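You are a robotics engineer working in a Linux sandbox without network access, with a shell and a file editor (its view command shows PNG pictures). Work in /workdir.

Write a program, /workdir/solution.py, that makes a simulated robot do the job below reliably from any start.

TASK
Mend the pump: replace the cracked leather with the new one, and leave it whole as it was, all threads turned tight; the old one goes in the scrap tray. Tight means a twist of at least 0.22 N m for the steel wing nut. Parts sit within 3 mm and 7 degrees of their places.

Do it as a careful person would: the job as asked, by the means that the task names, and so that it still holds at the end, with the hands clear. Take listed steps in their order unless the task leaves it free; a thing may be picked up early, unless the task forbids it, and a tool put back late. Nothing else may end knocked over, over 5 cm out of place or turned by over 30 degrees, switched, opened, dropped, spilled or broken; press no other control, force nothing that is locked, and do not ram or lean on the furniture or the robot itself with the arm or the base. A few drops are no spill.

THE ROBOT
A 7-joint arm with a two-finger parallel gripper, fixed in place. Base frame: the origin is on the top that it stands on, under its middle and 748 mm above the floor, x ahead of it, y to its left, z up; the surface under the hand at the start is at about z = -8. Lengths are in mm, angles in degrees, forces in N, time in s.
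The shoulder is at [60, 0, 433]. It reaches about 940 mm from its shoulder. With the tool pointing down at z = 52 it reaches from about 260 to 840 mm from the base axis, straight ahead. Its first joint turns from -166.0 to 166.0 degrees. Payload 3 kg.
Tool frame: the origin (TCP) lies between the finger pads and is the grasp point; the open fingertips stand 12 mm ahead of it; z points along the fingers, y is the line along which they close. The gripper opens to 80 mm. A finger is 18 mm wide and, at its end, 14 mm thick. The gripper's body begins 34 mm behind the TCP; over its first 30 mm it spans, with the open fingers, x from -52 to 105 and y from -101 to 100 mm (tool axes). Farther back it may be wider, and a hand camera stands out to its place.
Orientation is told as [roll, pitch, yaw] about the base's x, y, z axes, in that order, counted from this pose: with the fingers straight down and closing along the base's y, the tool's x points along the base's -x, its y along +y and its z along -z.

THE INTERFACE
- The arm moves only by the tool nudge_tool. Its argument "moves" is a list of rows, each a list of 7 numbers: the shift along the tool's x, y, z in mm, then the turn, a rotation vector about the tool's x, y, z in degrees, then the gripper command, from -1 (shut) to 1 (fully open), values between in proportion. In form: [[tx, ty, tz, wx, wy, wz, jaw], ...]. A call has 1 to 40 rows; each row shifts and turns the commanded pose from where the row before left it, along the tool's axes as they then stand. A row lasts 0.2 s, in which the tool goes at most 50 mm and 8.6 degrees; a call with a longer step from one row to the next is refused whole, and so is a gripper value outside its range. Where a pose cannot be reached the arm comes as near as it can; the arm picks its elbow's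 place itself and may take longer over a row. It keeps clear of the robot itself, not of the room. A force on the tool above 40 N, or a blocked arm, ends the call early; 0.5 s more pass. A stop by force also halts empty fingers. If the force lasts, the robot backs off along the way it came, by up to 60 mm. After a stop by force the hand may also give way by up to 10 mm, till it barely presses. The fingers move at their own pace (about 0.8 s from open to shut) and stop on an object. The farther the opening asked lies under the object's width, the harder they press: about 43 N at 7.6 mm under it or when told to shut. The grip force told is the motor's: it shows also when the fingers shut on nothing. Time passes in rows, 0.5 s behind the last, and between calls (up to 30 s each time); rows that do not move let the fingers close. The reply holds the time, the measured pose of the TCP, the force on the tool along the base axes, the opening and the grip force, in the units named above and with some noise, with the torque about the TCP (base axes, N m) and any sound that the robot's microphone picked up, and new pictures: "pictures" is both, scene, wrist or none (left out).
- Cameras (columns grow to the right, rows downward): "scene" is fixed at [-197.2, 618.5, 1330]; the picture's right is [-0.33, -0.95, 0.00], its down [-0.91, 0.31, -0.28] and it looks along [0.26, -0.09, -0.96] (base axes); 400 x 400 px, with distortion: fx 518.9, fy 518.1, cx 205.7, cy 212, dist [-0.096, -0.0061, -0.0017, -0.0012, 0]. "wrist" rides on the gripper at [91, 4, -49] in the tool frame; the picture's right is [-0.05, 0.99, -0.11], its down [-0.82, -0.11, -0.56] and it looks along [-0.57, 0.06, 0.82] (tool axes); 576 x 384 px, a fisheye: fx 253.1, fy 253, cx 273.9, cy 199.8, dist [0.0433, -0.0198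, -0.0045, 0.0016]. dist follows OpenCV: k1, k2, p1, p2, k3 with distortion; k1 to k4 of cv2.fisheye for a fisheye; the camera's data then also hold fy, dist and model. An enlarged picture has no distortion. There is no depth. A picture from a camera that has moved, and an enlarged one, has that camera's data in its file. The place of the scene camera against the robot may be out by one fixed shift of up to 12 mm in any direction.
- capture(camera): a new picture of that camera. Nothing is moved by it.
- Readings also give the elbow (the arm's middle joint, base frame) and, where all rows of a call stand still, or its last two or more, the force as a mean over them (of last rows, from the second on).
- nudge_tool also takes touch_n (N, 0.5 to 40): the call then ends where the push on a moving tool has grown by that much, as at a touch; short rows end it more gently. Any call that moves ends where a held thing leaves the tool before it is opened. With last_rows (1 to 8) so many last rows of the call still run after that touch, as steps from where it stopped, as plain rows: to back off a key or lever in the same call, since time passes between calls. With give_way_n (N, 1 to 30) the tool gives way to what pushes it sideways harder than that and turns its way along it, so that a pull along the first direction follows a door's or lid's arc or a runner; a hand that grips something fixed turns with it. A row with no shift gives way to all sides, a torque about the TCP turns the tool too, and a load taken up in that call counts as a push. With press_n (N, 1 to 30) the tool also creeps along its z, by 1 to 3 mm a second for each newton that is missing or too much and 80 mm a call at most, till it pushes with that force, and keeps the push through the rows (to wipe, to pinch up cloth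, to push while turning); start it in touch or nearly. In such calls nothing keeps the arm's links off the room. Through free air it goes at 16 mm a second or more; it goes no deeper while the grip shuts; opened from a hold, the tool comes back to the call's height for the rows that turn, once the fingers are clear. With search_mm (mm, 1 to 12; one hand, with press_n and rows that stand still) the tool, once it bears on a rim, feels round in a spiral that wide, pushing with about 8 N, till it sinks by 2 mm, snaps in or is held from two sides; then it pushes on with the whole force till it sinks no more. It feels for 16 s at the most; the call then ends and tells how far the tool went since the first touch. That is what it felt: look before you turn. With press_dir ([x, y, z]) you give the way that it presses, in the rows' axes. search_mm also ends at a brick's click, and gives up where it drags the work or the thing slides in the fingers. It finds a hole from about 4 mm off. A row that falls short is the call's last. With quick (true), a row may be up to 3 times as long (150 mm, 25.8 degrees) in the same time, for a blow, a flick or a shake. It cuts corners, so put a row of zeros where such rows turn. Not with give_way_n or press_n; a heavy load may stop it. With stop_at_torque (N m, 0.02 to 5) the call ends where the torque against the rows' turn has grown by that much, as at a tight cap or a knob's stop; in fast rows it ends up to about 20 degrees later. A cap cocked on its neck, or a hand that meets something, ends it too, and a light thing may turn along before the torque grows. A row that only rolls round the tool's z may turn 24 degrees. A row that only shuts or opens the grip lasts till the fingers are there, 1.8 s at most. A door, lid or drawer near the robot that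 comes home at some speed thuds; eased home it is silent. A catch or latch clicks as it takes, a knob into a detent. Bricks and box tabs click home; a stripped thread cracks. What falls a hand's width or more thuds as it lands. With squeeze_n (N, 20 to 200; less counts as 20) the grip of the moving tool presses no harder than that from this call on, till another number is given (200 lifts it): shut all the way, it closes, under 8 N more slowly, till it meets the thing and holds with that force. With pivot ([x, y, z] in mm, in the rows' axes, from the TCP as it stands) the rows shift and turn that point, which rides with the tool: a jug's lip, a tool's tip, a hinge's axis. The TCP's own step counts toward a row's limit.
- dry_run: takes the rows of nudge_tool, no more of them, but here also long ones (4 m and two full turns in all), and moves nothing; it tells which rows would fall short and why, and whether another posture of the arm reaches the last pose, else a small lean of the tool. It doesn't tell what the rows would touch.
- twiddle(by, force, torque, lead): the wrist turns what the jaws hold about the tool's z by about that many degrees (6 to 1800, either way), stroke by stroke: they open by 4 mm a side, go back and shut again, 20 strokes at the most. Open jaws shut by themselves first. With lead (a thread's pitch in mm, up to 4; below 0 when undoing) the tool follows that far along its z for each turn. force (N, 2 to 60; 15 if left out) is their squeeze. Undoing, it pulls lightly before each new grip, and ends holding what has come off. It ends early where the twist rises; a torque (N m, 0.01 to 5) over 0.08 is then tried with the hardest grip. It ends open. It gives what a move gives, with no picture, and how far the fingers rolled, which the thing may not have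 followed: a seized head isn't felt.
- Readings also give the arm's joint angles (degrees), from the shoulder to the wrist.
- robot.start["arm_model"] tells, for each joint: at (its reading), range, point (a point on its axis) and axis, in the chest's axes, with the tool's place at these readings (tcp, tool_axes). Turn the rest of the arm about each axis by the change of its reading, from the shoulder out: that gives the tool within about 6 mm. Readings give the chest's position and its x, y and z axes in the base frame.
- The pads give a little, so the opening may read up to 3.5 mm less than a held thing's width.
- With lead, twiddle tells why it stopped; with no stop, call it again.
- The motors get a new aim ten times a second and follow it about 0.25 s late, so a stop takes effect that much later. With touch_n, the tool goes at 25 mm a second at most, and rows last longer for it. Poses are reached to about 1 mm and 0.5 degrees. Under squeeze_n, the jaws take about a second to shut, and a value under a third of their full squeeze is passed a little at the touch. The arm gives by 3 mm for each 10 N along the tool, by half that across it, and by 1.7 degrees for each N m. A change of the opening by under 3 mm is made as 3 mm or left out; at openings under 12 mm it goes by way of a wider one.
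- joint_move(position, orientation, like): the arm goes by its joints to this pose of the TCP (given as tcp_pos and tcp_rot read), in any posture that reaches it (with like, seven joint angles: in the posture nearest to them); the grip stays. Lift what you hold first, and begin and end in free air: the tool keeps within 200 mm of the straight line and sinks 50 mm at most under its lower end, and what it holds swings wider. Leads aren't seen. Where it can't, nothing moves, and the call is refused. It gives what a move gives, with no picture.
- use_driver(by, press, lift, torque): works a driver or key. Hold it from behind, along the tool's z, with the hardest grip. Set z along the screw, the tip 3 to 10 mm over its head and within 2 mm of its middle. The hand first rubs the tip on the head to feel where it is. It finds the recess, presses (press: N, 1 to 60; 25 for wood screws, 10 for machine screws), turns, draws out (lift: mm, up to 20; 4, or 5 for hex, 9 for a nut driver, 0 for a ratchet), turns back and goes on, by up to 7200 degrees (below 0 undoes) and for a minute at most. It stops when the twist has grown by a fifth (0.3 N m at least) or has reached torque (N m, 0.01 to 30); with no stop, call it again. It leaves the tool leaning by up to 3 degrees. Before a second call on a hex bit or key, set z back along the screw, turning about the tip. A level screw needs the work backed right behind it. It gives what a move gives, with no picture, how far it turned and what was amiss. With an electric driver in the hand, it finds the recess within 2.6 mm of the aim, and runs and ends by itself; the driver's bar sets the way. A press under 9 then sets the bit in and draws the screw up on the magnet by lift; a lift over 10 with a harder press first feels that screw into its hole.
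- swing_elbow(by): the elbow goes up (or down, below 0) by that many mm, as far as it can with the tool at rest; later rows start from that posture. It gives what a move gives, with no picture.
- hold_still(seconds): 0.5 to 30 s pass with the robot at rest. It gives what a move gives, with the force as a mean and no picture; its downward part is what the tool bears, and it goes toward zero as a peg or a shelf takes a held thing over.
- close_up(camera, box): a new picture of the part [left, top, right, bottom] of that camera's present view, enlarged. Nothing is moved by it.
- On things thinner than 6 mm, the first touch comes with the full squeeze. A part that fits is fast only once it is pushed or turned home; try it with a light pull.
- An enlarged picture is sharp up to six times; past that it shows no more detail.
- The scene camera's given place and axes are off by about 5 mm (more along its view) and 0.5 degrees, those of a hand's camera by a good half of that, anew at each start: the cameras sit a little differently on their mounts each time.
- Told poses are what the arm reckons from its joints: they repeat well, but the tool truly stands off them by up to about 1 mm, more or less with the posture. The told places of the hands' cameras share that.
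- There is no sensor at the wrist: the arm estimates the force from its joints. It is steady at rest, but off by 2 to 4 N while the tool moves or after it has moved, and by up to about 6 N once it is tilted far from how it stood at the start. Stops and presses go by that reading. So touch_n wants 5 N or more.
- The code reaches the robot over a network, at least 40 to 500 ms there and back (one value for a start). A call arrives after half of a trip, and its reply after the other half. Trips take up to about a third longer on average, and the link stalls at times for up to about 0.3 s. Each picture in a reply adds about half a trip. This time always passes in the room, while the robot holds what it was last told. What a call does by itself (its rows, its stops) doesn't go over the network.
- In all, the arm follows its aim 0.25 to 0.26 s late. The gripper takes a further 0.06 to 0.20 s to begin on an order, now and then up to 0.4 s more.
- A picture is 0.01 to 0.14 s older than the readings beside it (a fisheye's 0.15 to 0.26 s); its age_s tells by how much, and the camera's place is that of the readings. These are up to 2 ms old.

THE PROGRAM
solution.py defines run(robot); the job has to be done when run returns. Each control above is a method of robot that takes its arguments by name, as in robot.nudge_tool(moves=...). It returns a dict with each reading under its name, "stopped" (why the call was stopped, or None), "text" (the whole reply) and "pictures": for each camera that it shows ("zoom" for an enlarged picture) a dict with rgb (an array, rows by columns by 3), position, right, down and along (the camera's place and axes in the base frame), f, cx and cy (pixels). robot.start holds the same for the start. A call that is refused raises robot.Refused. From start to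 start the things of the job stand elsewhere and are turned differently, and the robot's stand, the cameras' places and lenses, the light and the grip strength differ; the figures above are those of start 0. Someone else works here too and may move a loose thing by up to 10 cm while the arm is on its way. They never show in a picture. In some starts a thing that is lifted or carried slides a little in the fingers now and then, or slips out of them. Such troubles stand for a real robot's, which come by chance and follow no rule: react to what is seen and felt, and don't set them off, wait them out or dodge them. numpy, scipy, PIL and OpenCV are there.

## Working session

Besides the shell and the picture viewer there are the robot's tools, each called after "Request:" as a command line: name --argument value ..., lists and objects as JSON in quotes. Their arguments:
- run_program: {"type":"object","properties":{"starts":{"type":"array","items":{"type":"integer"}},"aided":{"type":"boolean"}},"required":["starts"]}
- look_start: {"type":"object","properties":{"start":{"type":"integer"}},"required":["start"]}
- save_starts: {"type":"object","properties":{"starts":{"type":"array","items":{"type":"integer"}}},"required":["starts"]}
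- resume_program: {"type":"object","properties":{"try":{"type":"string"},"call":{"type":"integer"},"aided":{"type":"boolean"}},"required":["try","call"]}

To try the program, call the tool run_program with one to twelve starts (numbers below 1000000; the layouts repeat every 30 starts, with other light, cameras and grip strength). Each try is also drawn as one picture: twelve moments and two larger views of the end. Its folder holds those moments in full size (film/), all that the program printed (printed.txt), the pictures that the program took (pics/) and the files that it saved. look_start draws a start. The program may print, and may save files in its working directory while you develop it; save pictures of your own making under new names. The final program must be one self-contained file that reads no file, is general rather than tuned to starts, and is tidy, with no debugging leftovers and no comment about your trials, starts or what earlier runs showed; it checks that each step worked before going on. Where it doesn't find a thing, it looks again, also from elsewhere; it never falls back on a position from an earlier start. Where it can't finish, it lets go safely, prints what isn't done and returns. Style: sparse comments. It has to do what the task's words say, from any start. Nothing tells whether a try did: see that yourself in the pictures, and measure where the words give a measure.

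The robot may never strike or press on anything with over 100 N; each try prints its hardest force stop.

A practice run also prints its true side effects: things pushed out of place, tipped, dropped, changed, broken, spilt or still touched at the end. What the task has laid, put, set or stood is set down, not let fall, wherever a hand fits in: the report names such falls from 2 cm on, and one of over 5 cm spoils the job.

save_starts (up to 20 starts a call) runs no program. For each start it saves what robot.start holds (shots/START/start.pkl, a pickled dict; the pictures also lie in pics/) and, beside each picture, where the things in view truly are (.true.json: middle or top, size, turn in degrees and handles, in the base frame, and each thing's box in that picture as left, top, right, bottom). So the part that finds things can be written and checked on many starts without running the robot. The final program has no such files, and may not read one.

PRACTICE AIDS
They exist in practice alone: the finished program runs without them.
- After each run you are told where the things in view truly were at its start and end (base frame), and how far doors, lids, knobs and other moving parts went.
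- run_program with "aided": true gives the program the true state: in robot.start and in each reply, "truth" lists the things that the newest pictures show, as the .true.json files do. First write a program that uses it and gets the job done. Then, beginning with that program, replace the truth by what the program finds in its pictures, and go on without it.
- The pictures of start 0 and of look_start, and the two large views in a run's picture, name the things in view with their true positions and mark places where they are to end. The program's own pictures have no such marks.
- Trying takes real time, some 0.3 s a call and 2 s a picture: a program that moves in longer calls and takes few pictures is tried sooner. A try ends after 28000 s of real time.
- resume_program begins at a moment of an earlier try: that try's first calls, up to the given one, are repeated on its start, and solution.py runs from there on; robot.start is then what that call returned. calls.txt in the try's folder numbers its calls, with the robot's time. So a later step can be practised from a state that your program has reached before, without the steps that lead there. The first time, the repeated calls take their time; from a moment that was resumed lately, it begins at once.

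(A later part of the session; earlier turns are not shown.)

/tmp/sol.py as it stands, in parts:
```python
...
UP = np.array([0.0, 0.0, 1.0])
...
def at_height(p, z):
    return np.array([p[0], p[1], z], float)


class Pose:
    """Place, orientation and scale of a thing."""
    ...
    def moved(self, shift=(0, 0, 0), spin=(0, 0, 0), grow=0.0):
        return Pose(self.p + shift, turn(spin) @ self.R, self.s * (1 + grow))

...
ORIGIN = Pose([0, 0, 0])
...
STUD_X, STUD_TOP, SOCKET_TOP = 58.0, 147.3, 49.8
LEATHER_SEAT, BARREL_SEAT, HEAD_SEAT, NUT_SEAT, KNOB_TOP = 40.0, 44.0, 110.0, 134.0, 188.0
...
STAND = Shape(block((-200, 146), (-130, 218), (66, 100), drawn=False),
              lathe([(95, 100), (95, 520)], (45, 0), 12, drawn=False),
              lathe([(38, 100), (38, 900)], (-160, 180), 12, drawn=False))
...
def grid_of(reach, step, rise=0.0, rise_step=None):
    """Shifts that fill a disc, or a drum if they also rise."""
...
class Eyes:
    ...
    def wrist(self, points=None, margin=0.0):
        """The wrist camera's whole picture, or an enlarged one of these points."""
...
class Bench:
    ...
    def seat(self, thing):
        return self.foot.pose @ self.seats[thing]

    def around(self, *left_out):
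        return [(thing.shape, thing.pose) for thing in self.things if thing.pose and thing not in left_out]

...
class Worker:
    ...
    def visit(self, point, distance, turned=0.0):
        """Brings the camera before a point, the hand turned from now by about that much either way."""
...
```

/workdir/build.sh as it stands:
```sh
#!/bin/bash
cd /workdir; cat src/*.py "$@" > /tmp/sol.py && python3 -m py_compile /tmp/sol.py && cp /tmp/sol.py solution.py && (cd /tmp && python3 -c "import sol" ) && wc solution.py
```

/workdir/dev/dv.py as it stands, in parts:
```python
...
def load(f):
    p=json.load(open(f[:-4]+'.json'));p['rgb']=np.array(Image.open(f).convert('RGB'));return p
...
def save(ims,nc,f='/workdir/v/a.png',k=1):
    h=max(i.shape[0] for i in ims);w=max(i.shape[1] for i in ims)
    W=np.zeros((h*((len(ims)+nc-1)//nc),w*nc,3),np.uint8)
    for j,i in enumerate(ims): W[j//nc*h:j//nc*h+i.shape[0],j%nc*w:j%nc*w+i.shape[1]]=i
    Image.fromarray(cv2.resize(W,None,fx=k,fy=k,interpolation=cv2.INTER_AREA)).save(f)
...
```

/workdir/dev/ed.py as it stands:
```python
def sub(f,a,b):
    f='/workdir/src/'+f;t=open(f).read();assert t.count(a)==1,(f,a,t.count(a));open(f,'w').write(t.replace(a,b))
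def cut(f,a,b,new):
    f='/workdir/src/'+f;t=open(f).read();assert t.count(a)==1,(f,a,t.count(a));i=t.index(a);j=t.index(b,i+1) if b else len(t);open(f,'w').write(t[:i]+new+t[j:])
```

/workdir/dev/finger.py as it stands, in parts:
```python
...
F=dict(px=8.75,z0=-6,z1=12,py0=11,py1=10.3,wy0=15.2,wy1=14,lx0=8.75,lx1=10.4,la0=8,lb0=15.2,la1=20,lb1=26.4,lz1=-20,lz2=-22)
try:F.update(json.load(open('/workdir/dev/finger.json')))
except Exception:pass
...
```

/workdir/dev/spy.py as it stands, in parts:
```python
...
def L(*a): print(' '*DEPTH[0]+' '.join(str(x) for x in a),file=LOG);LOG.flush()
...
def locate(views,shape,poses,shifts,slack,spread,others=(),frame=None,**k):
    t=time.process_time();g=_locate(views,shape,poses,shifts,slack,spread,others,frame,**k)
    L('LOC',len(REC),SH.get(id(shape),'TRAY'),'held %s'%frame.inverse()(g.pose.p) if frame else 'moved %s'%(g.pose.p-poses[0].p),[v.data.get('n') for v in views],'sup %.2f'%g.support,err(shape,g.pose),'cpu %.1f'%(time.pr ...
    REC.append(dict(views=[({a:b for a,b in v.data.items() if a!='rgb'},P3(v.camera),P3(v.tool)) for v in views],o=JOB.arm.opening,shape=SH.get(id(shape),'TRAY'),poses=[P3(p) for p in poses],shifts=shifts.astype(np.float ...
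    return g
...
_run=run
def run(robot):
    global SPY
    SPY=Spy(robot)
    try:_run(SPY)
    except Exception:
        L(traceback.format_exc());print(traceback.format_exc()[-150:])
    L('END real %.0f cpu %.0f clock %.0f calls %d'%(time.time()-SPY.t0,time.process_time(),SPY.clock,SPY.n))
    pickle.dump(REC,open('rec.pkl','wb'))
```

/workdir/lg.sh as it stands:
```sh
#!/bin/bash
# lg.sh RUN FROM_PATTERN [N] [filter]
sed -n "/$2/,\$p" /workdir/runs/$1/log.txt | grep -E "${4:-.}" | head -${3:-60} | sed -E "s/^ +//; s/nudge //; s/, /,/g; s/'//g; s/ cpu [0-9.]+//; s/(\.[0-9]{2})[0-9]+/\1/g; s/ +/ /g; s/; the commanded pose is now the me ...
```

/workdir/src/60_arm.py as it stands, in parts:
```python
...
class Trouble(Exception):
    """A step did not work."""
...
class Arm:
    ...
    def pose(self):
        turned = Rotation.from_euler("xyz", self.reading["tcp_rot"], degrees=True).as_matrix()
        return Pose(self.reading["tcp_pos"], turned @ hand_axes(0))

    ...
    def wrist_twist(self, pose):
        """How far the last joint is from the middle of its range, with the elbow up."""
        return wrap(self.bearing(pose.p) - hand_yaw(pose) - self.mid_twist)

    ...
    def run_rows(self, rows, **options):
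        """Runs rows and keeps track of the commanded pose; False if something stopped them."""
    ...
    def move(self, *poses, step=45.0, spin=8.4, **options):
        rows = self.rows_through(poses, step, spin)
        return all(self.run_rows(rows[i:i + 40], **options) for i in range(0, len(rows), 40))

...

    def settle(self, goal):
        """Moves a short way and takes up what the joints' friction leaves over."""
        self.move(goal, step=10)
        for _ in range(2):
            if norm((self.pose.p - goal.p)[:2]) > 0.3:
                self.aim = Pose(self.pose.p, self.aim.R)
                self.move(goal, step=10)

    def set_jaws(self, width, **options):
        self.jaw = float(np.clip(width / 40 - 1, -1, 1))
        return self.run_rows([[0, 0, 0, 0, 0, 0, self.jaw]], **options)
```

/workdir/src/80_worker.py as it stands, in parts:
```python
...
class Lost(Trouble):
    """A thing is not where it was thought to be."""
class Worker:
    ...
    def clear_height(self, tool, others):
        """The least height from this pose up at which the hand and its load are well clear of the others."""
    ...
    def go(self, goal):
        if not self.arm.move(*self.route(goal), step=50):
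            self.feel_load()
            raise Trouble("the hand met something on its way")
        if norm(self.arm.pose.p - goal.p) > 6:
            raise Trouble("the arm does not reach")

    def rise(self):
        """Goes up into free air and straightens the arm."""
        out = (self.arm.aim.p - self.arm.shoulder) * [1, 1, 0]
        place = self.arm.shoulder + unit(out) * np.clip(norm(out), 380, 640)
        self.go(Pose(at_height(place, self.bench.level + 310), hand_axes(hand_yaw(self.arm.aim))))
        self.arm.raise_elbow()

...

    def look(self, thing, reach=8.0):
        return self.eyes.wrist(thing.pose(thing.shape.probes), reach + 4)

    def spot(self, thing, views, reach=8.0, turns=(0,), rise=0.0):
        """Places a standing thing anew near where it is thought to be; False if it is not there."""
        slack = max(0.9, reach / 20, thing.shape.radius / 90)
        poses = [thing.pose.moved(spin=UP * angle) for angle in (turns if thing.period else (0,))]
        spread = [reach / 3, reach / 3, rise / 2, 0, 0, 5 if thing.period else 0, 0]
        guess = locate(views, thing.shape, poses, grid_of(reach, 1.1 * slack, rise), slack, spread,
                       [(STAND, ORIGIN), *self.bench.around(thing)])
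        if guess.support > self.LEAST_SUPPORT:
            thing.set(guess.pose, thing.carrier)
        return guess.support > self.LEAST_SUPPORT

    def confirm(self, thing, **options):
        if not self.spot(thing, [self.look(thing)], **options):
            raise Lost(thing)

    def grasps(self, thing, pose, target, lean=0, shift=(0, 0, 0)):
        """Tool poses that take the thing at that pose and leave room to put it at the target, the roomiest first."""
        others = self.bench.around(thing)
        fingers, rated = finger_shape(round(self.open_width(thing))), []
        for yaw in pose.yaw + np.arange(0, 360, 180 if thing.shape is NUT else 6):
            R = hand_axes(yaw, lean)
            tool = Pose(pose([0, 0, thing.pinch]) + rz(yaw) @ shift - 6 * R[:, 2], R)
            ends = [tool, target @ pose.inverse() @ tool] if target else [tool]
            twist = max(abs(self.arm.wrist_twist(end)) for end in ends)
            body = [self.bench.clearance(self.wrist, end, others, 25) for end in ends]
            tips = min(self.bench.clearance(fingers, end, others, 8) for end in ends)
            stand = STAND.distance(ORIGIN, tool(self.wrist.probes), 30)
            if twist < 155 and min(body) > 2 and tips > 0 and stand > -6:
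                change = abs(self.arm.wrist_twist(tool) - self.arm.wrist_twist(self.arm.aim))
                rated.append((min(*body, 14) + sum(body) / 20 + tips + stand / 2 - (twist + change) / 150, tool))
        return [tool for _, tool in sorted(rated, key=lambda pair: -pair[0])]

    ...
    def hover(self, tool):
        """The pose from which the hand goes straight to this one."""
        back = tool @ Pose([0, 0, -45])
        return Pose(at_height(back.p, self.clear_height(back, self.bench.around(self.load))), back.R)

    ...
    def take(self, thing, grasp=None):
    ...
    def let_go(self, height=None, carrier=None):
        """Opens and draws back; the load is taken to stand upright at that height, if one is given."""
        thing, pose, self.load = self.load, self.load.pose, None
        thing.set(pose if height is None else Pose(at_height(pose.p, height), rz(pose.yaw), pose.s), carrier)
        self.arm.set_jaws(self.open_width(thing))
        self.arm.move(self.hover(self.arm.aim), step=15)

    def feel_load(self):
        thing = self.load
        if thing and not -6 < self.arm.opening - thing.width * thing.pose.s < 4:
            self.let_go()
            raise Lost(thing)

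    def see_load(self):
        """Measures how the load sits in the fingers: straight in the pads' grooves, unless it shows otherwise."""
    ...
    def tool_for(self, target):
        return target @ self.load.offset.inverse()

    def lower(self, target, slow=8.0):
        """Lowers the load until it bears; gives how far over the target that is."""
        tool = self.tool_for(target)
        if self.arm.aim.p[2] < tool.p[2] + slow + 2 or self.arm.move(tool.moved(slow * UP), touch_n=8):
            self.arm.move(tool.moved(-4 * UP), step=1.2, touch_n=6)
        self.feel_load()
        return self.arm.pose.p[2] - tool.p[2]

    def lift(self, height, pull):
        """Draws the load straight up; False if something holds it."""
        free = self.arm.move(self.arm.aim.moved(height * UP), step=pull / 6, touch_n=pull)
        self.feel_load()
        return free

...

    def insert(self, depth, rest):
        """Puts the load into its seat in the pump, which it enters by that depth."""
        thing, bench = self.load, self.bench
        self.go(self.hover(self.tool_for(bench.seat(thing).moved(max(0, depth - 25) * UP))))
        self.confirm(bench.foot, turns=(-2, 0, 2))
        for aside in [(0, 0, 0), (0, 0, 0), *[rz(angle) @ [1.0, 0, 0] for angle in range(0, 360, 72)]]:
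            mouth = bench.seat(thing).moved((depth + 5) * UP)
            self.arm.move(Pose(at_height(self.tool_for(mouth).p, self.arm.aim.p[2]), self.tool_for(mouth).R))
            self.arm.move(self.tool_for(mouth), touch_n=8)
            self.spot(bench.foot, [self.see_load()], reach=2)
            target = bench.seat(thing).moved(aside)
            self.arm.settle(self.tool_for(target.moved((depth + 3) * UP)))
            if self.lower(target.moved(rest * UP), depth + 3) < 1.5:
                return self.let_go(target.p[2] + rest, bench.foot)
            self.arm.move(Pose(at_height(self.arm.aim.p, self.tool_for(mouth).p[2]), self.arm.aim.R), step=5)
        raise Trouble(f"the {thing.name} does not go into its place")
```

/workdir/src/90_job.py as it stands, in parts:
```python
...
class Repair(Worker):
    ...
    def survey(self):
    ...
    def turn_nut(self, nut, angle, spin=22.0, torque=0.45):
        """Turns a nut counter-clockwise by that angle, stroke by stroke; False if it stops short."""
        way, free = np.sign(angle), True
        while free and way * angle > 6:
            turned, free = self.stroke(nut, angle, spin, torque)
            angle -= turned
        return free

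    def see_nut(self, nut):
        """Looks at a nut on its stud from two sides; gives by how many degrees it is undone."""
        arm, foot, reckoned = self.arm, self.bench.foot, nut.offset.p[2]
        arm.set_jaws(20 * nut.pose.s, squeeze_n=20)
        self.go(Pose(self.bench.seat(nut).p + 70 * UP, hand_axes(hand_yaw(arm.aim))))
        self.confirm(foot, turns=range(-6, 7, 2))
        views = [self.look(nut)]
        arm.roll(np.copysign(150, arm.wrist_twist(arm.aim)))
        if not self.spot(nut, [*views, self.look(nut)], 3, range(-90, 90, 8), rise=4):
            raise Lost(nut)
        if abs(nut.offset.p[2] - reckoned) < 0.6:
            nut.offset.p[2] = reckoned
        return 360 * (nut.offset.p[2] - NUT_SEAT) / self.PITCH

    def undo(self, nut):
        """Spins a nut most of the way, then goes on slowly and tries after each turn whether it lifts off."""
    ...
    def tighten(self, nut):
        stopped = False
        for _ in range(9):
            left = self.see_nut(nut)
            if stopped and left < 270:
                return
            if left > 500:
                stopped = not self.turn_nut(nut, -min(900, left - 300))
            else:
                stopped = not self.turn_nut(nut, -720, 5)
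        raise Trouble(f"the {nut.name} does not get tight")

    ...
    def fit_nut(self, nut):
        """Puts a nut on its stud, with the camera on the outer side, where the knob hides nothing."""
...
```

```bash
cd /workdir && cat > /tmp/e2.py <<'E'
import sys; sys.path.insert(0,'/workdir/dev')
from ed import *
cut('60_arm.py','    def settle(','    def set_jaws','''    def feel_round(self):
        """Presses down lightly and feels in a spiral for the way in."""
        self.run_rows([[0, 0, 0, 0, 0, 0, self.jaw]] * 5, press_n=5, search_mm=3.5)

''')
cut('80_worker.py','    def look(','    def spot(','''    def look(self, thing, reach=8.0):
        view = self.eyes.wrist(thing.pose(thing.shape.probes), reach + 4)
        if self.load and self.load is not thing:
            view.blockers.append((self.load.shape, self.load.pose))
        return view

    def look_twice(self, *things):
        """For each thing two pictures, with the hand turned in between: the camera's errors then cancel."""
        first = [self.look(thing) for thing in things]
        turned = self.arm.aim.moved(spin=UP * np.copysign(150, self.arm.wrist_twist(self.arm.aim)))
        self.go(Pose(at_height(turned.p, self.clear_height(turned, self.bench.around(self.load))), turned.R))
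        return [[view, self.look(thing)] for view, thing in zip(first, things)]

''')
sub('80_worker.py','''[(STAND, ORIGIN), *self.bench.around(thing)])
        if guess.support''','''[(STAND, ORIGIN), *self.bench.around(thing, self.load)])
        if guess.support''')
cut('80_worker.py','    def confirm(','    def grasps(','''    def confirm(self, thing, views=None, **options):
        if not self.spot(thing, views or [self.look(thing)], **options):
            raise Lost(thing)

''')
cut('80_worker.py','    def insert(',None,'''    def insert(self, depth, rest):
        """Puts the load into its seat in the pump, which it enters by that depth."""
        thing, bench = self.load, self.bench
        self.go(self.hover(self.tool_for(bench.seat(thing).moved(10 * UP))))
        self.confirm(bench.foot, *self.look_twice(bench.foot), turns=(-2, 0, 2))
        mouth, home = bench.seat(thing).moved((depth + 5) * UP), bench.seat(thing).moved(rest * UP)
        for _ in range(4):
            self.go(self.hover(self.tool_for(bench.seat(thing))))
            self.see_load()
            self.arm.move(Pose(at_height(self.tool_for(mouth).p, self.arm.aim.p[2]), self.tool_for(mouth).R))
            if self.lower(home, depth - rest + 4) > 1.5:
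                self.arm.feel_round()
                self.feel_load()
            if thing.pose.p[2] - home.p[2] < 1.5:
                return self.let_go(home.p[2], bench.foot)
            self.arm.move(self.hover(self.arm.aim), step=10)
        raise Trouble(f"the {thing.name} does not go into its place")


''')
cut('90_job.py','        self.confirm(foot, turns=range(-6, 7, 2))','        if abs(nut.offset.p[2] - reckoned)','''        foot_views, nut_views = self.look_twice(foot, nut)
        self.confirm(foot, foot_views, turns=range(-6, 7, 2))
        self.confirm(nut, nut_views, reach=3, turns=range(-90, 90, 8), rise=4)
        self.bench.seats[nut].p[:2] = nut.offset.p[:2]
''')
sub('90_job.py','''            if left > 500:
                stopped = not self.turn_nut(nut, -min(900, left - 300))''','''            if left > 600:
                stopped = not self.turn_nut(nut, -min(900, left - 400))''')
sub('90_job.py','self.turn_nut(nut, -720, 5)','self.turn_nut(nut, -900, 5)')
E
python3 /tmp/e2.py && cat > dev/nut1.py <<'E'


def mend(self):
    self.survey();b=self.bench;nut=b.nuts[0]
    self.rise();self.undo(nut);self.fit_nut(nut)
    for d in ([0,0,0],[2,0,0],[0,2.5,0],[-2.5,-1,0]):
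        self.see_nut(nut);self.take(nut);self.lift(14,10);b.seats[nut].p+=d
        self.insert((STUD_TOP - NUT_SEAT) * nut.pose.s, self.threads[nut] * nut.pose.s)
    self.see_nut(nut)
    self.rise()
Repair.mend=mend
E
./build.sh dev/nut1.py dev/spy.py
```

```text
 1372  7422 67833 solution.py
```

Request:
run_program --starts '[4,6,7,8]' --aided true

```text
start 4: the program ran to its end; ended at 608 s after 326 calls; force stops 0; side effects: none; picture: runs/026_start4/film.png
truly, at the start (base frame, mm): hand pump foot middle [389.0, -276.0, 70.0], turned 129.0 degrees; new leather middle [228.0, -21.0, 15.0], turned 130.0 degrees; brass pump barrel middle [400.0, -267.0, 81.0], turned 129.0 degrees; blue pump head middle [414.0, -255.0, 147.0], turned 129.0 degrees; steel wing nut middle [437.0, -312.0, 143.0], turned 129.0 degrees; steel wing nut middle [362.0, -221.0, 143.0], turned 129.0 degrees; scrap top [548.0, -423.0, 0.0], turned 122.0 degrees; hand pump leaflet middle [210.0, -446.0, 128.0], turned 121.0 degrees
truly, at the end (base frame, mm): hand pump foot middle [388.0, -276.0, 70.0], turned 130.0 degrees; new leather middle [228.0, -21.0, 15.0], turned 130.0 degrees; brass pump barrel middle [399.0, -267.0, 81.0], turned 130.0 degrees; blue pump head middle [413.0, -255.0, 147.0], turned 130.0 degrees; steel wing nut middle [437.0, -312.0, 143.0], turned 130.0 degrees; steel wing nut middle [362.0, -221.0, 151.0], turned -50.0 degrees; scrap top [548.0, -423.0, 0.0], turned 122.0 degrees; hand pump leaflet middle [210.0, -446.0, 128.0], turned 121.0 degrees; spares board middle [228.0, -21.0, 0.0], turned 130.0 degrees; scrap tray middle [548.0, -423.0, 11.0], turned 122.0 degrees

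start 6: the program ran to its end; ended at 613 s after 355 calls; force stops 0; side effects: none; picture: runs/026_start6/film.png
truly, at the start (base frame, mm): hand pump foot middle [553.0, 132.0, 64.0], turned -157.0 degrees; new leather middle [300.0, -29.0, 14.0], turned -134.0 degrees; brass pump barrel middle [548.0, 145.0, 74.0], turned -157.0 degrees; blue pump head middle [541.0, 160.0, 135.0], turned -157.0 degrees; steel wing nut middle [598.0, 166.0, 132.0], turned -157.0 degrees; steel wing nut middle [498.0, 123.0, 132.0], turned -157.0 degrees; scrap top [701.0, 349.0, -1.0], turned -148.0 degrees
truly, at the end (base frame, mm): hand pump foot middle [553.0, 132.0, 64.0], turned -157.0 degrees; new leather middle [300.0, -29.0, 14.0], turned -134.0 degrees; brass pump barrel middle [548.0, 144.0, 74.0], turned -157.0 degrees; blue pump head middle [541.0, 160.0, 135.0], turned -157.0 degrees; steel wing nut middle [598.0, 166.0, 132.0], turned -157.0 degrees; steel wing nut middle [498.0, 123.0, 140.0], turned -156.0 degrees; scrap top [701.0, 349.0, -1.0], turned -148.0 degrees; hand pump leaflet middle [739.0, 3.0, 128.0], turned -135.0 degrees; spares board middle [300.0, -29.0, -1.0], turned -134.0 degrees; scrap tray middle [701.0, 349.0, 9.0], turned -148.0 degrees

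start 7: the program ran to its end; ended at 320 s after 175 calls; force stops 0; side effects: none; picture: runs/026_start7/film.png
truly, at the start (base frame, mm): hand pump foot middle [493.0, 197.0, 72.0], turned 172.0 degrees; new leather middle [187.0, 251.0, 13.0], turned 178.0 degrees; brass pump barrel middle [495.0, 212.0, 83.0], turned 172.0 degrees; blue pump head middle [498.0, 232.0, 153.0], turned 172.0 degrees; steel wing nut middle [557.0, 204.0, 149.0], turned 172.0 degrees; steel wing nut middle [433.0, 221.0, 149.0], turned 172.0 degrees; scrap top [725.0, 203.0, -4.0], turned 156.0 degrees; hand pump leaflet middle [534.0, -54.0, 125.0], turned 165.0 degrees
truly, at the end (base frame, mm): hand pump foot middle [493.0, 197.0, 72.0], turned 172.0 degrees; brass pump barrel middle [495.0, 212.0, 83.0], turned 172.0 degrees; blue pump head middle [498.0, 232.0, 153.0], turned 172.0 degrees; steel wing nut middle [557.0, 204.0, 149.0], turned 172.0 degrees; steel wing nut middle [477.0, 487.0, 2.0], turned -165.0 degrees; scrap top [725.0, 203.0, -4.0], turned 156.0 degrees; scrap tray middle [725.0, 203.0, 5.0], turned 156.0 degrees; spares board middle [187.0, 251.0, -3.0], turned 178.0 degrees; hand pump leaflet middle [534.0, -54.0, 125.0], turned 165.0 degrees
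    ~~~~~~~~~~~~~~^^
  File "solution.py", line 1011, in feel_load
    raise Lost(thing)
<run_path>.Lost: <<run_path>.Thing object at 0x7f947360c8a0>

start 8: the program ran to its end; ended at 521 s after 299 calls; force stops 0; side effects: none; picture: runs/026_start8/film.png
truly, at the start (base frame, mm): hand pump foot middle [386.0, -312.0, 73.0], turned 123.0 degrees; new leather middle [251.0, -19.0, 14.0], turned 130.0 degrees; brass pump barrel middle [399.0, -304.0, 85.0], turned 123.0 degrees; blue pump head middle [415.0, -293.0, 155.0], turned 123.0 degrees; steel wing nut middle [433.0, -357.0, 151.0], turned 123.0 degrees; steel wing nut middle [365.0, -251.0, 151.0], turned 123.0 degrees; scrap top [585.0, -452.0, -2.0], turned 111.0 degrees; hand pump leaflet middle [214.0, -438.0, 126.0], turned 132.0 degrees
truly, at the end (base frame, mm): hand pump foot middle [386.0, -312.0, 73.0], turned 123.0 degrees; new leather middle [251.0, -19.0, 14.0], turned 130.0 degrees; brass pump barrel middle [399.0, -304.0, 85.0], turned 123.0 degrees; blue pump head middle [415.0, -293.0, 155.0], turned 123.0 degrees; steel wing nut middle [433.0, -357.0, 151.0], turned 123.0 degrees; steel wing nut middle [365.0, -251.0, 159.0], turned -55.0 degrees; cracked leather middle [399.0, -304.0, 49.0], turned 123.0 degrees; scrap top [585.0, -452.0, -2.0], turned 111.0 degrees; hand pump leaflet middle [214.0, -438.0, 126.0], turned 132.0 degrees; spares board middle [251.0, -19.0, -2.0], turned 130.0 degrees; scrap tray middle [585.0, -452.0, 8.0], turned 111.0 degrees
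```

```bash
cd /workdir && for s in 4 6 7 8; do echo "== $s"; ./lg.sh 026_start$s "> insert" 40 "> insert|press_n|^ *= -?[0-9]\.|!!" 330 | sed -E 's/\{press_n: 5,search_mm: 3.5\}//; s/\[[^]]*\] F/F/' ; done | cut -c1-250 | awk '{printf "%s; ", $0} /==/{print ""}' | sed 's/> insert/\n ins/g'
```

```text
== 4; 

 ins 13.4 8.8; = 0.53; 
 ins 13.4 8.8; = 0.44; 
 ins 13.4 8.8; = 4.43; # 261 5  t 496.0 [361.9,-220.0,154.2] F [-0.5,-1.7,2.2] Tz -0.01 o 17.4 g 27.6 the tool went since the first touch: [0.9,-1.3,-4.5] stopped in row 5: it sank and bears again,or is held from two sides; 
 ins 13.4 8.8; = 4.85; # 288 5  t 543.1 [362.4,-220.7,154.2] F [-1.8,-1.4,1.9] Tz 0.13 o 17.4 g 26.9 the tool went since the first touch: [2.8,1.4,-4.5] stopped in row 5: it sank and bears again,or is held from two sides; 
 ins 13.4 8.8; = 4.53; # 315 5  t 591.0 [362.1,-220.8,154.7] F [-3.3,-2.7,1.7] Tz 0.03 o 17.4 g 27.4 the tool went since the first touch: [-2.3,1.5,-4.5] stopped in row 5: it sank and bears again,or is held from two sides; == 6; 

 ins 12.5 9.7; = -0.41; 
 ins 12.5 9.7; = -0.12; 
 ins 12.5 9.7; = 2.89; # 291 5  t 511.3 [497.3,123.3,143.6] F [0.7,-0.2,0.6] Tz 0.03 o 15.9 g 31.1 the tool went since the first touch: [1.5,0.9,-3.5] stopped in row 5: it sank and bears again,or is held from two sides; 
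 ins 12.5 9.7; = 3.85; # 318 5  t 555.6 [498.7,123.2,145.0] F [-0.4,-1.3,0.0] Tz 0.08 o 15.9 g 31.2 the tool went since the first touch: [-0.4,2.6,-3.6] stopped in row 5: it sank and bears again,or is held from two sides; 
 ins 12.5 9.7; = 2.71; # 345 5  t 600.0 [498.0,123.6,143.4] F [0.0,-0.7,0.7] Tz -0.02 o 15.9 g 30.9 the tool went since the first touch: [-2.4,-2.0,-3.5] stopped in row 5: it sank and bears again,or is held from two sides; == 7; 

 ins 14.4 8.4; !! Lost first wing nut; == 8; 

 ins 14.3 9.2; = -1.12; 
 ins 14.3 9.2; = -0.66; 
 ins 14.3 9.2; = 4.44; # 234 5  t 417.2 [364.9,-250.8,162.4] F [1.0,-0.6,0.0] Tz -0.01 o 18.5 g 36.6 the tool went since the first touch: [1.1,-1.2,-5.9] stopped in row 5: it sank and bears again,or is held from two sides; 
 ins 14.3 9.2; = 4.60; # 261 5  t 463.1 [364.9,-251.0,161.7] F [1.3,-0.4,-0.3] Tz 0.17 o 18.5 g 37.5 the tool went since the first touch: [2.0,2.7,-6.1] stopped in row 5: it sank and bears again,or is held from two sides; 
 ins 14.3 9.2; = 4.77; # 288 5  t 506.8 [365.8,-252.2,162.2] F [1.0,0.2,0.6] Tz 0.09 o 18.5 g 37.0 the tool went since the first touch: [-2.0,1.6,-6.3] stopped in row 5: it sank and bears again,or is held from two sides; 
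```

```bash
cd /workdir; ./lg.sh 026_start7 "> park" 40 . 230 | grep -v -E "^(>|=|File|LOC)" | sed '/Traceback/,$d'
```

```text
# 154 11 t 289.5 [509.1,370.4,36.5] [0.1,0.0,-164.5] F [-1.6,-0.7,0.5] Tz -0.01 o 18.3 g 40.0
# 156 1 t 290.8 [509.6,370.0,27.3] [0.0,-0.1,-164.4] F [-2.1,-2.0,2.8] Tz -0.12 o 18.3 g 40.2
# 157 1 {touch_n: 8} t 291.9 [509.8,370.3,15.2] [0.0,-0.1,-164.5] F [0.5,-2.2,0.7] Tz -0.08 o 18.3 g 40.5
# 158 10 {touch_n: 6} t 294.5 [509.9,370.4,8.1] [0.0,-0.1,-164.9] F [-0.9,-2.5,1.2] Tz 0.01 o 18.3 g 39.7 touch
# 159 1 t 295.5 [509.9,370.4,8.0] [0.0,-0.1,-164.9] F [-0.8,-2.3,1.0] Tz 0.01 o 30.4 g 0.1
# 160 9 t 298.0 [509.5,369.6,133.1] [-0.1,0.1,-164.8] F [-1.0,-2.5,0.2] Tz -0.02 o 30.4 g 0.1
# 161 7 t 300.0 [510.0,369.5,302.1] [-0.1,0.0,-164.8] F [-0.6,-1.4,0.4] Tz -0.01 o 30.4 g 0.1
# 162 joint 0 t 302.9 [510.2,370.2,302.8] [-0.1,-0.3,-164.8] F [-0.9,-3.1,-1.2] Tz 0.02 o 30.4 g 0.0
# 164 6 t 304.9 [503.8,368.8,190.5] [0.0,0.2,-164.8] F [-1.2,-2.9,0.7] Tz -0.04 o 30.4 g 0.0
# 167 1 t 306.3 [503.9,368.7,190.7] [0.0,0.2,-164.8] F [-1.3,-2.8,0.8] Tz -0.04 o 30.4 g 0.0
# 168 4 t 307.7 [509.5,369.3,131.4] [0.0,0.2,-164.8] F [-0.9,-2.5,0.4] Tz -0.15 o 30.4 g 0.1
# 170 1 t 308.9 [509.3,370.7,131.6] [0.0,0.2,-164.8] F [-0.7,-4.0,-0.1] Tz -0.09 o 30.4 g 0.1
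# 171 3 {touch_n: 8} t 314.6 [509.3,370.6,6.9] [0.0,0.2,-164.8] F [-2.5,-2.3,1.4] Tz 0.03 o 30.4 g 0.0
# 172 1 {squeeze_n: 60} t 315.6 [509.3,370.6,7.0] [0.0,0.2,-164.8] F [-2.4,-2.2,1.7] Tz 0.02 o 18.3 g 40.1
# 173 29 t 317.4 [505.5,358.2,145.7] [0.0,0.0,179.7] F [-1.6,-1.7,-0.1] Tz -0.07 o 0.0 g 28.5 heard: thud stopped in row 5: the held thing left the tool
# 174 1 t 318.5 [505.7,358.2,145.8] [0.1,0.0,179.8] F [-1.4,-1.8,-0.1] Tz -0.08 o 30.0 g 0.0
# 175 4 t 319.9 [505.4,358.1,190.6] [0.0,0.1,179.8] F [-1.8,-2.9,0.0] Tz -0.12 o 30.0 g 0.0
!! Lost first wing nut
```

```bash
cd /workdir && ls runs/026_start7 runs/026_start7/film; python3 -c "
from PIL import Image
im=Image.open('runs/026_start7/film.png');print(im.size);w,h=im.size
im.crop((0,int(h*.55),w,h)).save('v/a.png')"
```

```text
runs/026_start7:
calls.txt
film
film.png
log.txt
pics
printed.txt
rec.pkl
solution.py

runs/026_start7/film:
00_0s.png
01_15s.png
02_33s.png
03_67s.png
04_84s.png
05_107s.png
06_131s.png
07_162s.png
08_196s.png
09_235s.png
10_282s.png
11_320s.png
(1280, 1000)
```

View /workdir/v/a.png

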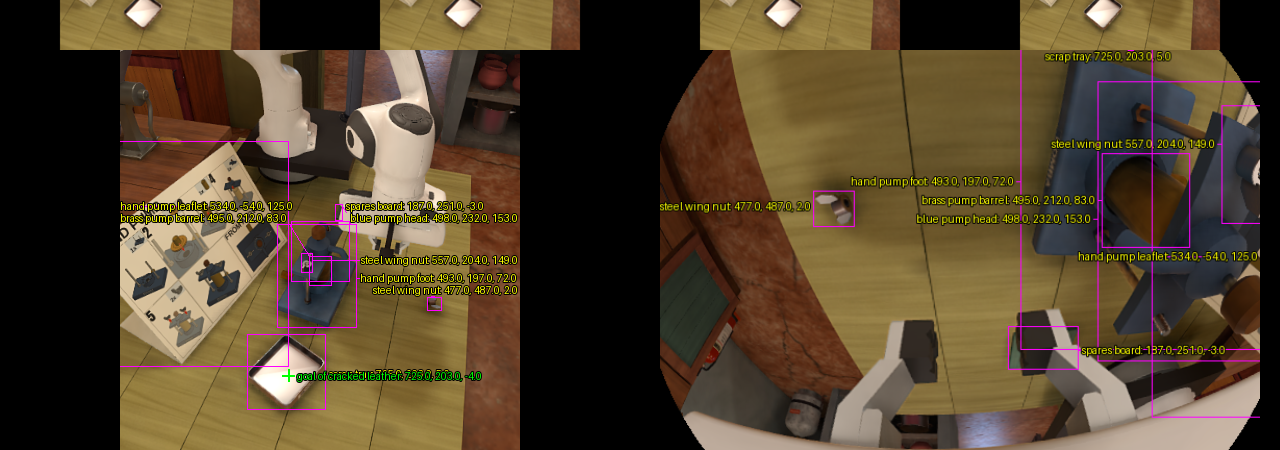

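```bash
cd /workdir && python3 - <<'E'
t=open('dev/spy.py').read()
t=t.replace("""        L(traceback.format_exc());print(traceback.format_exc()[-150:])
""","""        L(traceback.format_exc());print(type(e).__name__,*[getattr(x,'name',x) for x in e.args])
        if isinstance(e,Lost):
            try:
                th=e.args[0];c=at_height(th.pose.p,JOB.bench.level);V=[];JOB.rise()
                for k in(0,120,120):JOB.visit(c,330,k);V.append(JOB.eyes.wrist())
                locate(V,th.shape,[th.pose],grid_of(1,1),2,[1]*7,JOB.bench.around(th))
                L('TRUTH',th.pose.p,[(t['name'],t.get('centre'),t.get('tilt')) for t in SPY.truth])
            except Exception:L(traceback.format_exc())
""").replace("""    try:_run(SPY)
    except Exception:""","""    try:_run(SPY)
    except Exception as e:""")
open('dev/spy.py','w').write(t)
E
./build.sh dev/spy.py
```

```text
 1368  7423 67935 solution.py
```

Request:
run_program --starts '[0,7,10,11,12,13,14,15,16,17,24,29]' --aided true

```text
start 0: the program ran to its end; ended at 1266 s after 630 calls; force stops 0; side effects: pp nut is still touched; picture: runs/027_start0/film.png
truly, at the start (base frame, mm): hand pump foot middle [203.0, 494.0, 60.0], turned -89.0 degrees; new leather middle [172.0, 183.0, 11.0], turned -84.0 degrees; brass pump barrel middle [190.0, 493.0, 70.0], turned -89.0 degrees; blue pump head middle [173.0, 493.0, 130.0], turned -89.0 degrees; steel wing nut middle [189.0, 547.0, 127.0], turned -89.0 degrees; steel wing nut middle [191.0, 440.0, 127.0], turned -89.0 degrees; scrap top [135.0, 694.0, -4.0], turned -51.0 degrees; hand pump leaflet middle [446.0, 431.0, 124.0], turned -93.0 degrees; spares board middle [172.0, 183.0, -4.0], turned -84.0 degrees
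truly, at the end (base frame, mm): hand pump foot middle [203.0, 493.0, 60.0], turned -89.0 degrees; brass pump barrel middle [190.0, 494.0, 69.0], turned -89.0 degrees; blue pump head middle [173.0, 490.0, 132.0], turned -88.0 degrees; steel wing nut middle [188.0, 550.0, 181.0], turned 87.0 degrees; cracked leather middle [137.0, 694.0, 6.0], turned -88.0 degrees; scrap top [135.0, 694.0, -4.0], turned -51.0 degrees; scrap tray middle [135.0, 694.0, 6.0], turned -51.0 degrees; hand pump leaflet middle [446.0, 431.0, 124.0], turned -93.0 degrees; spares board middle [172.0, 183.0, -4.0], turned -84.0 degrees
Trouble the second wing nut does not go into its place

start 7: the program ran to its end; ended at 1095 s after 609 calls; force stops 0; side effects: none; picture: runs/027_start7/film.png
truly, at the start (base frame, mm): hand pump foot middle [493.0, 197.0, 72.0], turned 172.0 degrees; new leather middle [187.0, 251.0, 13.0], turned 178.0 degrees; brass pump barrel middle [495.0, 212.0, 83.0], turned 172.0 degrees; blue pump head middle [498.0, 232.0, 153.0], turned 172.0 degrees; steel wing nut middle [557.0, 204.0, 149.0], turned 172.0 degrees; steel wing nut middle [433.0, 221.0, 149.0], turned 172.0 degrees; scrap top [725.0, 203.0, -4.0], turned 156.0 degrees; hand pump leaflet middle [534.0, -54.0, 125.0], turned 165.0 degrees
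truly, at the end (base frame, mm): hand pump foot middle [493.0, 197.0, 72.0], turned 172.0 degrees; brass pump barrel middle [495.0, 212.0, 83.0], turned 168.0 degrees; blue pump head middle [495.0, 232.0, 155.0], turned 173.0 degrees; steel wing nut middle [556.0, 203.0, 157.0], turned 32.0 degrees; steel wing nut middle [433.0, 221.0, 146.0], turned -110.0 degrees; cracked leather middle [727.0, 201.0, 8.0], turned 172.0 degrees; scrap top [725.0, 203.0, -4.0], turned 156.0 degrees; scrap tray middle [725.0, 203.0, 5.0], turned 156.0 degrees; hand pump leaflet middle [534.0, -54.0, 125.0], turned 165.0 degrees; spares board middle [187.0, 251.0, -3.0], turned 178.0 degrees
Lost second wing nut

start 10: the program ran to its end; ended at 600 s after 352 calls; force stops 0; side effects: pp worn is still touched; picture: runs/027_start10/film.png
truly, at the start (base frame, mm): hand pump foot middle [297.0, 414.0, 65.0], turned -133.0 degrees; new leather middle [29.0, 236.0, 14.0], turned -134.0 degrees; brass pump barrel middle [287.0, 423.0, 75.0], turned -133.0 degrees; blue pump head middle [274.0, 435.0, 136.0], turned -133.0 degrees; steel wing nut middle [324.0, 463.0, 133.0], turned -133.0 degrees; steel wing nut middle [249.0, 383.0, 133.0], turned -133.0 degrees; scrap top [416.0, 558.0, -1.0], turned -128.0 degrees; hand pump leaflet middle [404.0, 202.0, 128.0], turned -137.0 degrees
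truly, at the end (base frame, mm): hand pump foot middle [297.0, 414.0, 65.0], turned -133.0 degrees; new leather middle [29.0, 236.0, 14.0], turned -134.0 degrees; brass pump barrel middle [270.0, 594.0, 33.0], turned -124.0 degrees; blue pump head middle [59.0, 510.0, 32.0], turned -106.0 degrees; steel wing nut middle [180.0, 581.0, 6.0], turned 85.0 degrees; steel wing nut middle [180.0, 520.0, 6.0], turned -100.0 degrees; cracked leather middle [420.0, 567.0, 244.0], turned -13.0 degrees; scrap top [416.0, 558.0, -1.0], turned -128.0 degrees; scrap tray middle [416.0, 558.0, 10.0], turned -128.0 degrees; hand pump leaflet middle [404.0, 202.0, 128.0], turned -137.0 degrees
Lost scrap tray

start 11: the program ran to its end; ended at 1388 s after 704 calls; force stops 0; side effects: none; picture: runs/027_start11/film.png
truly, at the start (base frame, mm): hand pump foot middle [464.0, 25.0, 72.0], turned 172.0 degrees; new leather middle [175.0, 107.0, 14.0], turned 178.0 degrees; brass pump barrel middle [466.0, 40.0, 83.0], turned 172.0 degrees; blue pump head middle [469.0, 59.0, 152.0], turned 172.0 degrees; steel wing nut middle [527.0, 31.0, 148.0], turned 172.0 degrees; steel wing nut middle [405.0, 48.0, 148.0], turned 172.0 degrees; scrap top [713.0, 70.0, -2.0], turned -174.0 degrees
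truly, at the end (base frame, mm): hand pump foot middle [464.0, 25.0, 72.0], turned 172.0 degrees; brass pump barrel middle [467.0, 39.0, 83.0], turned 173.0 degrees; blue pump head middle [466.0, 59.0, 154.0], turned 173.0 degrees; steel wing nut middle [527.0, 31.0, 157.0], turned -127.0 degrees; steel wing nut middle [405.0, 48.0, 145.0], turned -170.0 degrees; cracked leather middle [712.0, 71.0, 9.0], turned 172.0 degrees; scrap top [713.0, 70.0, -2.0], turned -174.0 degrees; hand pump leaflet middle [433.0, -187.0, 126.0], turned 175.0 degrees; scrap tray middle [713.0, 70.0, 7.0], turned -174.0 degrees; spares board middle [175.0, 107.0, -2.0], turned 178.0 degrees
Lost second wing nut

start 12: the program ran to its end; ended at 846 s after 385 calls; force stops 0; side effects: pp worn is still touched; picture: runs/027_start12/film.png
truly, at the start (base frame, mm): hand pump foot middle [201.0, 406.0, 69.0], turned -144.0 degrees; new leather middle [-75.0, 274.0, 17.0], turned -139.0 degrees; brass pump barrel middle [194.0, 417.0, 79.0], turned -144.0 degrees; blue pump head middle [183.0, 432.0, 143.0], turned -144.0 degrees; steel wing nut middle [240.0, 450.0, 139.0], turned -144.0 degrees; steel wing nut middle [147.0, 384.0, 139.0], turned -144.0 degrees; scrap top [329.0, 583.0, 1.0], turned -175.0 degrees; hand pump leaflet middle [386.0, 254.0, 130.0], turned -150.0 degrees; scrap tray middle [329.0, 583.0, 10.0], turned -175.0 degrees
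truly, at the end (base frame, mm): hand pump foot middle [202.0, 406.0, 69.0], turned -144.0 degrees; new leather middle [-75.0, 274.0, 17.0], turned -139.0 degrees; brass pump barrel middle [197.0, 595.0, 36.0], turned -140.0 degrees; blue pump head middle [-14.0, 559.0, 35.0], turned -120.0 degrees; steel wing nut middle [106.0, 596.0, 8.0], turned 73.0 degrees; steel wing nut middle [106.0, 534.0, 8.0], turned -118.0 degrees; cracked leather middle [328.0, 572.0, 245.0], turned -146.0 degrees; scrap top [329.0, 583.0, 1.0], turned -175.0 degrees; scrap tray middle [329.0, 583.0, 10.0], turned -175.0 degrees; hand pump leaflet middle [386.0, 254.0, 130.0], turned -150.0 degrees
Lost scrap tray

start 13: the program ran to its end; ended at 593 s after 352 calls; force stops 0; side effects: pp worn was dropped, not set down; picture: runs/027_start13/film.png
truly, at the start (base frame, mm): hand pump foot middle [174.0, 468.0, 64.0], turned -121.0 degrees; new leather middle [-49.0, 272.0, 12.0], turned -131.0 degrees; brass pump barrel middle [162.0, 475.0, 74.0], turned -121.0 degrees; blue pump head middle [147.0, 485.0, 137.0], turned -121.0 degrees; steel wing nut middle [192.0, 523.0, 134.0], turned -121.0 degrees; steel wing nut middle [133.0, 427.0, 134.0], turned -121.0 degrees; scrap top [335.0, 631.0, -3.0], turned -152.0 degrees
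truly, at the end (base frame, mm): hand pump foot middle [174.0, 468.0, 64.0], turned -121.0 degrees; new leather middle [-49.0, 272.0, 12.0], turned -131.0 degrees; brass pump barrel middle [-15.0, 461.0, 32.0], turned -100.0 degrees; blue pump head middle [43.0, 661.0, 31.0], turned -109.0 degrees; steel wing nut middle [-15.0, 551.0, 4.0], turned -82.0 degrees; steel wing nut middle [45.0, 551.0, 4.0], turned -92.0 degrees; cracked leather middle [319.0, 600.0, 8.0], turned -71.0 degrees; scrap top [335.0, 629.0, -3.0], turned -152.0 degrees; scrap tray middle [335.0, 629.0, 7.0], turned -152.0 degrees; hand pump leaflet middle [457.0, 352.0, 126.0], turned -141.0 degrees
Lost scrap tray

start 14: the program ran to its end; ended at 940 s after 477 calls; force stops 0; side effects: pp worn is still touched; picture: runs/027_start14/film.png
truly, at the start (base frame, mm): hand pump foot middle [164.0, 481.0, 63.0], turned -127.0 degrees; new leather middle [-41.0, 289.0, 13.0], turned -127.0 degrees; brass pump barrel middle [153.0, 489.0, 73.0], turned -127.0 degrees; blue pump head middle [139.0, 500.0, 134.0], turned -127.0 degrees; steel wing nut middle [186.0, 533.0, 131.0], turned -127.0 degrees; steel wing nut middle [120.0, 446.0, 131.0], turned -127.0 degrees; scrap top [321.0, 681.0, -2.0], turned -126.0 degrees; hand pump leaflet middle [363.0, 326.0, 127.0], turned -143.0 degrees
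truly, at the end (base frame, mm): hand pump foot middle [164.0, 481.0, 63.0], turned -127.0 degrees; new leather middle [-41.0, 289.0, 13.0], turned -127.0 degrees; brass pump barrel middle [15.0, 655.0, 32.0], turned -112.0 degrees; blue pump head middle [-62.0, 479.0, 31.0], turned -104.0 degrees; steel wing nut middle [-15.0, 581.0, 4.0], turned 94.0 degrees; steel wing nut middle [45.0, 581.0, 4.0], turned -98.0 degrees; cracked leather middle [324.0, 688.0, 244.0], turned -7.0 degrees; scrap top [321.0, 681.0, -2.0], turned -126.0 degrees; scrap tray middle [321.0, 681.0, 8.0], turned -126.0 degrees; hand pump leaflet middle [363.0, 326.0, 127.0], turned -143.0 degrees
Lost scrap tray

start 15: the program ran to its end; ended at 1507 s after 855 calls; force stops 0; side effects: the hand isn't clear of pp nut; picture: runs/027_start15/film.png
truly, at the start (base frame, mm): hand pump foot middle [219.0, 465.0, 70.0], turned -134.0 degrees; new leather middle [-21.0, 285.0, 15.0], turned -136.0 degrees; brass pump barrel middle [209.0, 475.0, 80.0], turned -134.0 degrees; blue pump head middle [195.0, 488.0, 146.0], turned -134.0 degrees; steel wing nut middle [249.0, 518.0, 142.0], turned -134.0 degrees; steel wing nut middle [168.0, 432.0, 142.0], turned -134.0 degrees; scrap top [362.0, 639.0, -1.0], turned -145.0 degrees; hand pump leaflet middle [375.0, 323.0, 127.0], turned -139.0 degrees; spares board middle [-21.0, 285.0, 0.0], turned -136.0 degrees
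truly, at the end (base frame, mm): hand pump foot middle [219.0, 465.0, 70.0], turned -134.0 degrees; brass pump barrel middle [209.0, 475.0, 80.0], turned -134.0 degrees; blue pump head middle [194.0, 485.0, 148.0], turned -134.0 degrees; steel wing nut middle [249.0, 517.0, 150.0], turned 116.0 degrees; steel wing nut middle [168.0, 432.0, 139.0], turned -60.0 degrees; cracked leather middle [361.0, 642.0, 10.0], turned -133.0 degrees; scrap top [362.0, 639.0, -1.0], turned -145.0 degrees; scrap tray middle [362.0, 639.0, 10.0], turned -145.0 degrees; hand pump leaflet middle [375.0, 323.0, 127.0], turned -139.0 degrees; spares board middle [-21.0, 285.0, 0.0], turned -136.0 degrees
Trouble the second wing nut does not get tight

start 16: the program ran to its end; ended at 720 s after 395 calls; force stops 1, the hardest at 40 N; side effects: pp nut is still touched; pp head is still touched; picture: runs/027_start16/film.png
truly, at the start (base frame, mm): hand pump foot middle [182.0, 495.0, 63.0], turned -121.0 degrees; new leather middle [-35.0, 253.0, 12.0], turned -123.0 degrees; brass pump barrel middle [170.0, 502.0, 73.0], turned -121.0 degrees; blue pump head middle [155.0, 511.0, 136.0], turned -121.0 degrees; steel wing nut middle [200.0, 550.0, 133.0], turned -121.0 degrees; steel wing nut middle [141.0, 454.0, 133.0], turned -121.0 degrees; scrap top [300.0, 664.0, -4.0], turned -118.0 degrees; hand pump leaflet middle [347.0, 309.0, 124.0], turned -141.0 degrees; spares board middle [-35.0, 253.0, -4.0], turned -123.0 degrees
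truly, at the end (base frame, mm): hand pump foot middle [182.0, 495.0, 63.0], turned -121.0 degrees; new leather middle [-35.0, 253.0, 12.0], turned -123.0 degrees; brass pump barrel middle [172.0, 502.0, 73.0], turned -121.0 degrees; blue pump head middle [157.0, 512.0, 136.0], turned -122.0 degrees; steel wing nut middle [22.0, 524.0, 69.0], turned -79.0 degrees; steel wing nut middle [45.0, 582.0, 2.0], turned 89.0 degrees; scrap top [300.0, 664.0, -4.0], turned -118.0 degrees; spares board middle [-35.0, 253.0, -4.0], turned -123.0 degrees; scrap tray middle [300.0, 664.0, 6.0], turned -118.0 degrees; hand pump leaflet middle [347.0, 309.0, 124.0], turned -141.0 degrees
Trouble the hand met something on its way

start 17: the program ran to its end; ended at 439 s after 249 calls; force stops 0; side effects: pp nut is still touched; pp head is still touched; picture: runs/027_start17/film.png
truly, at the start (base frame, mm): hand pump foot middle [218.0, 372.0, 76.0], turned -84.0 degrees; new leather middle [216.0, 56.0, 20.0], turned -86.0 degrees; brass pump barrel middle [204.0, 371.0, 86.0], turned -84.0 degrees; blue pump head middle [185.0, 369.0, 154.0], turned -84.0 degrees; steel wing nut middle [197.0, 431.0, 150.0], turned -84.0 degrees; steel wing nut middle [210.0, 311.0, 150.0], turned -84.0 degrees; scrap top [158.0, 568.0, 3.0], turned -67.0 degrees; scrap tray middle [158.0, 568.0, 13.0], turned -67.0 degrees; hand pump leaflet middle [450.0, 260.0, 132.0], turned -77.0 degrees
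truly, at the end (base frame, mm): hand pump foot middle [218.0, 372.0, 76.0], turned -84.0 degrees; brass pump barrel middle [204.0, 371.0, 86.0], turned -84.0 degrees; blue pump head middle [185.0, 368.0, 154.0], turned -83.0 degrees; steel wing nut middle [197.0, 431.0, 150.0], turned -84.0 degrees; steel wing nut middle [74.0, 325.0, 85.0], turned 135.0 degrees; scrap top [158.0, 568.0, 3.0], turned -67.0 degrees; scrap tray middle [158.0, 568.0, 13.0], turned -67.0 degrees; hand pump leaflet middle [450.0, 260.0, 132.0], turned -77.0 degrees
Trouble the arm does not reach

start 24: the program ran to its end; ended at 1013 s after 557 calls; force stops 0; side effects: pp nut is still touched; picture: runs/027_start24/film.png
truly, at the start (base frame, mm): hand pump foot middle [220.0, 434.0, 67.0], turned -135.0 degrees; new leather middle [-27.0, 240.0, 16.0], turned -124.0 degrees; brass pump barrel middle [210.0, 444.0, 77.0], turned -135.0 degrees; blue pump head middle [198.0, 456.0, 141.0], turned -135.0 degrees; steel wing nut middle [250.0, 484.0, 137.0], turned -135.0 degrees; steel wing nut middle [171.0, 403.0, 137.0], turned -135.0 degrees; scrap top [311.0, 645.0, 0.0], turned -127.0 degrees; hand pump leaflet middle [398.0, 325.0, 128.0], turned -134.0 degrees
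truly, at the end (base frame, mm): hand pump foot middle [220.0, 434.0, 67.0], turned -135.0 degrees; brass pump barrel middle [211.0, 444.0, 77.0], turned -135.0 degrees; blue pump head middle [196.0, 454.0, 143.0], turned -134.0 degrees; steel wing nut middle [251.0, 485.0, 192.0], turned 45.0 degrees; steel wing nut middle [171.0, 403.0, 133.0], turned -131.0 degrees; cracked leather middle [311.0, 648.0, 10.0], turned -134.0 degrees; scrap top [311.0, 645.0, 0.0], turned -127.0 degrees; hand pump leaflet middle [398.0, 325.0, 128.0], turned -134.0 degrees; scrap tray middle [311.0, 645.0, 10.0], turned -127.0 degrees; spares board middle [-27.0, 240.0, 0.0], turned -124.0 degrees
Trouble the second wing nut does not go into its place

start 29: the program ran to its end; ended at 373 s after 198 calls; force stops 0; side effects: none; picture: runs/027_start29/film.png
truly, at the start (base frame, mm): hand pump foot middle [110.0, 454.0, 67.0], turned -136.0 degrees; new leather middle [-109.0, 241.0, 14.0], turned -130.0 degrees; brass pump barrel middle [101.0, 464.0, 77.0], turned -136.0 degrees; blue pump head middle [88.0, 477.0, 142.0], turned -136.0 degrees; steel wing nut middle [142.0, 504.0, 139.0], turned -136.0 degrees; steel wing nut middle [59.0, 424.0, 138.0], turned -136.0 degrees; scrap top [241.0, 644.0, -2.0], turned -151.0 degrees
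truly, at the end (base frame, mm): hand pump foot middle [110.0, 454.0, 67.0], turned -136.0 degrees; new leather middle [-109.0, 241.0, 14.0], turned -130.0 degrees; brass pump barrel middle [101.0, 464.0, 77.0], turned -136.0 degrees; blue pump head middle [88.0, 477.0, 142.0], turned -136.0 degrees; steel wing nut middle [142.0, 504.0, 139.0], turned -136.0 degrees; steel wing nut middle [-4.0, 576.0, 5.0], turned -147.0 degrees; scrap top [241.0, 644.0, -2.0], turned -151.0 degrees; scrap tray middle [241.0, 644.0, 9.0], turned -151.0 degrees; spares board middle [-109.0, 241.0, -2.0], turned -130.0 degrees
Lost first wing nut
```

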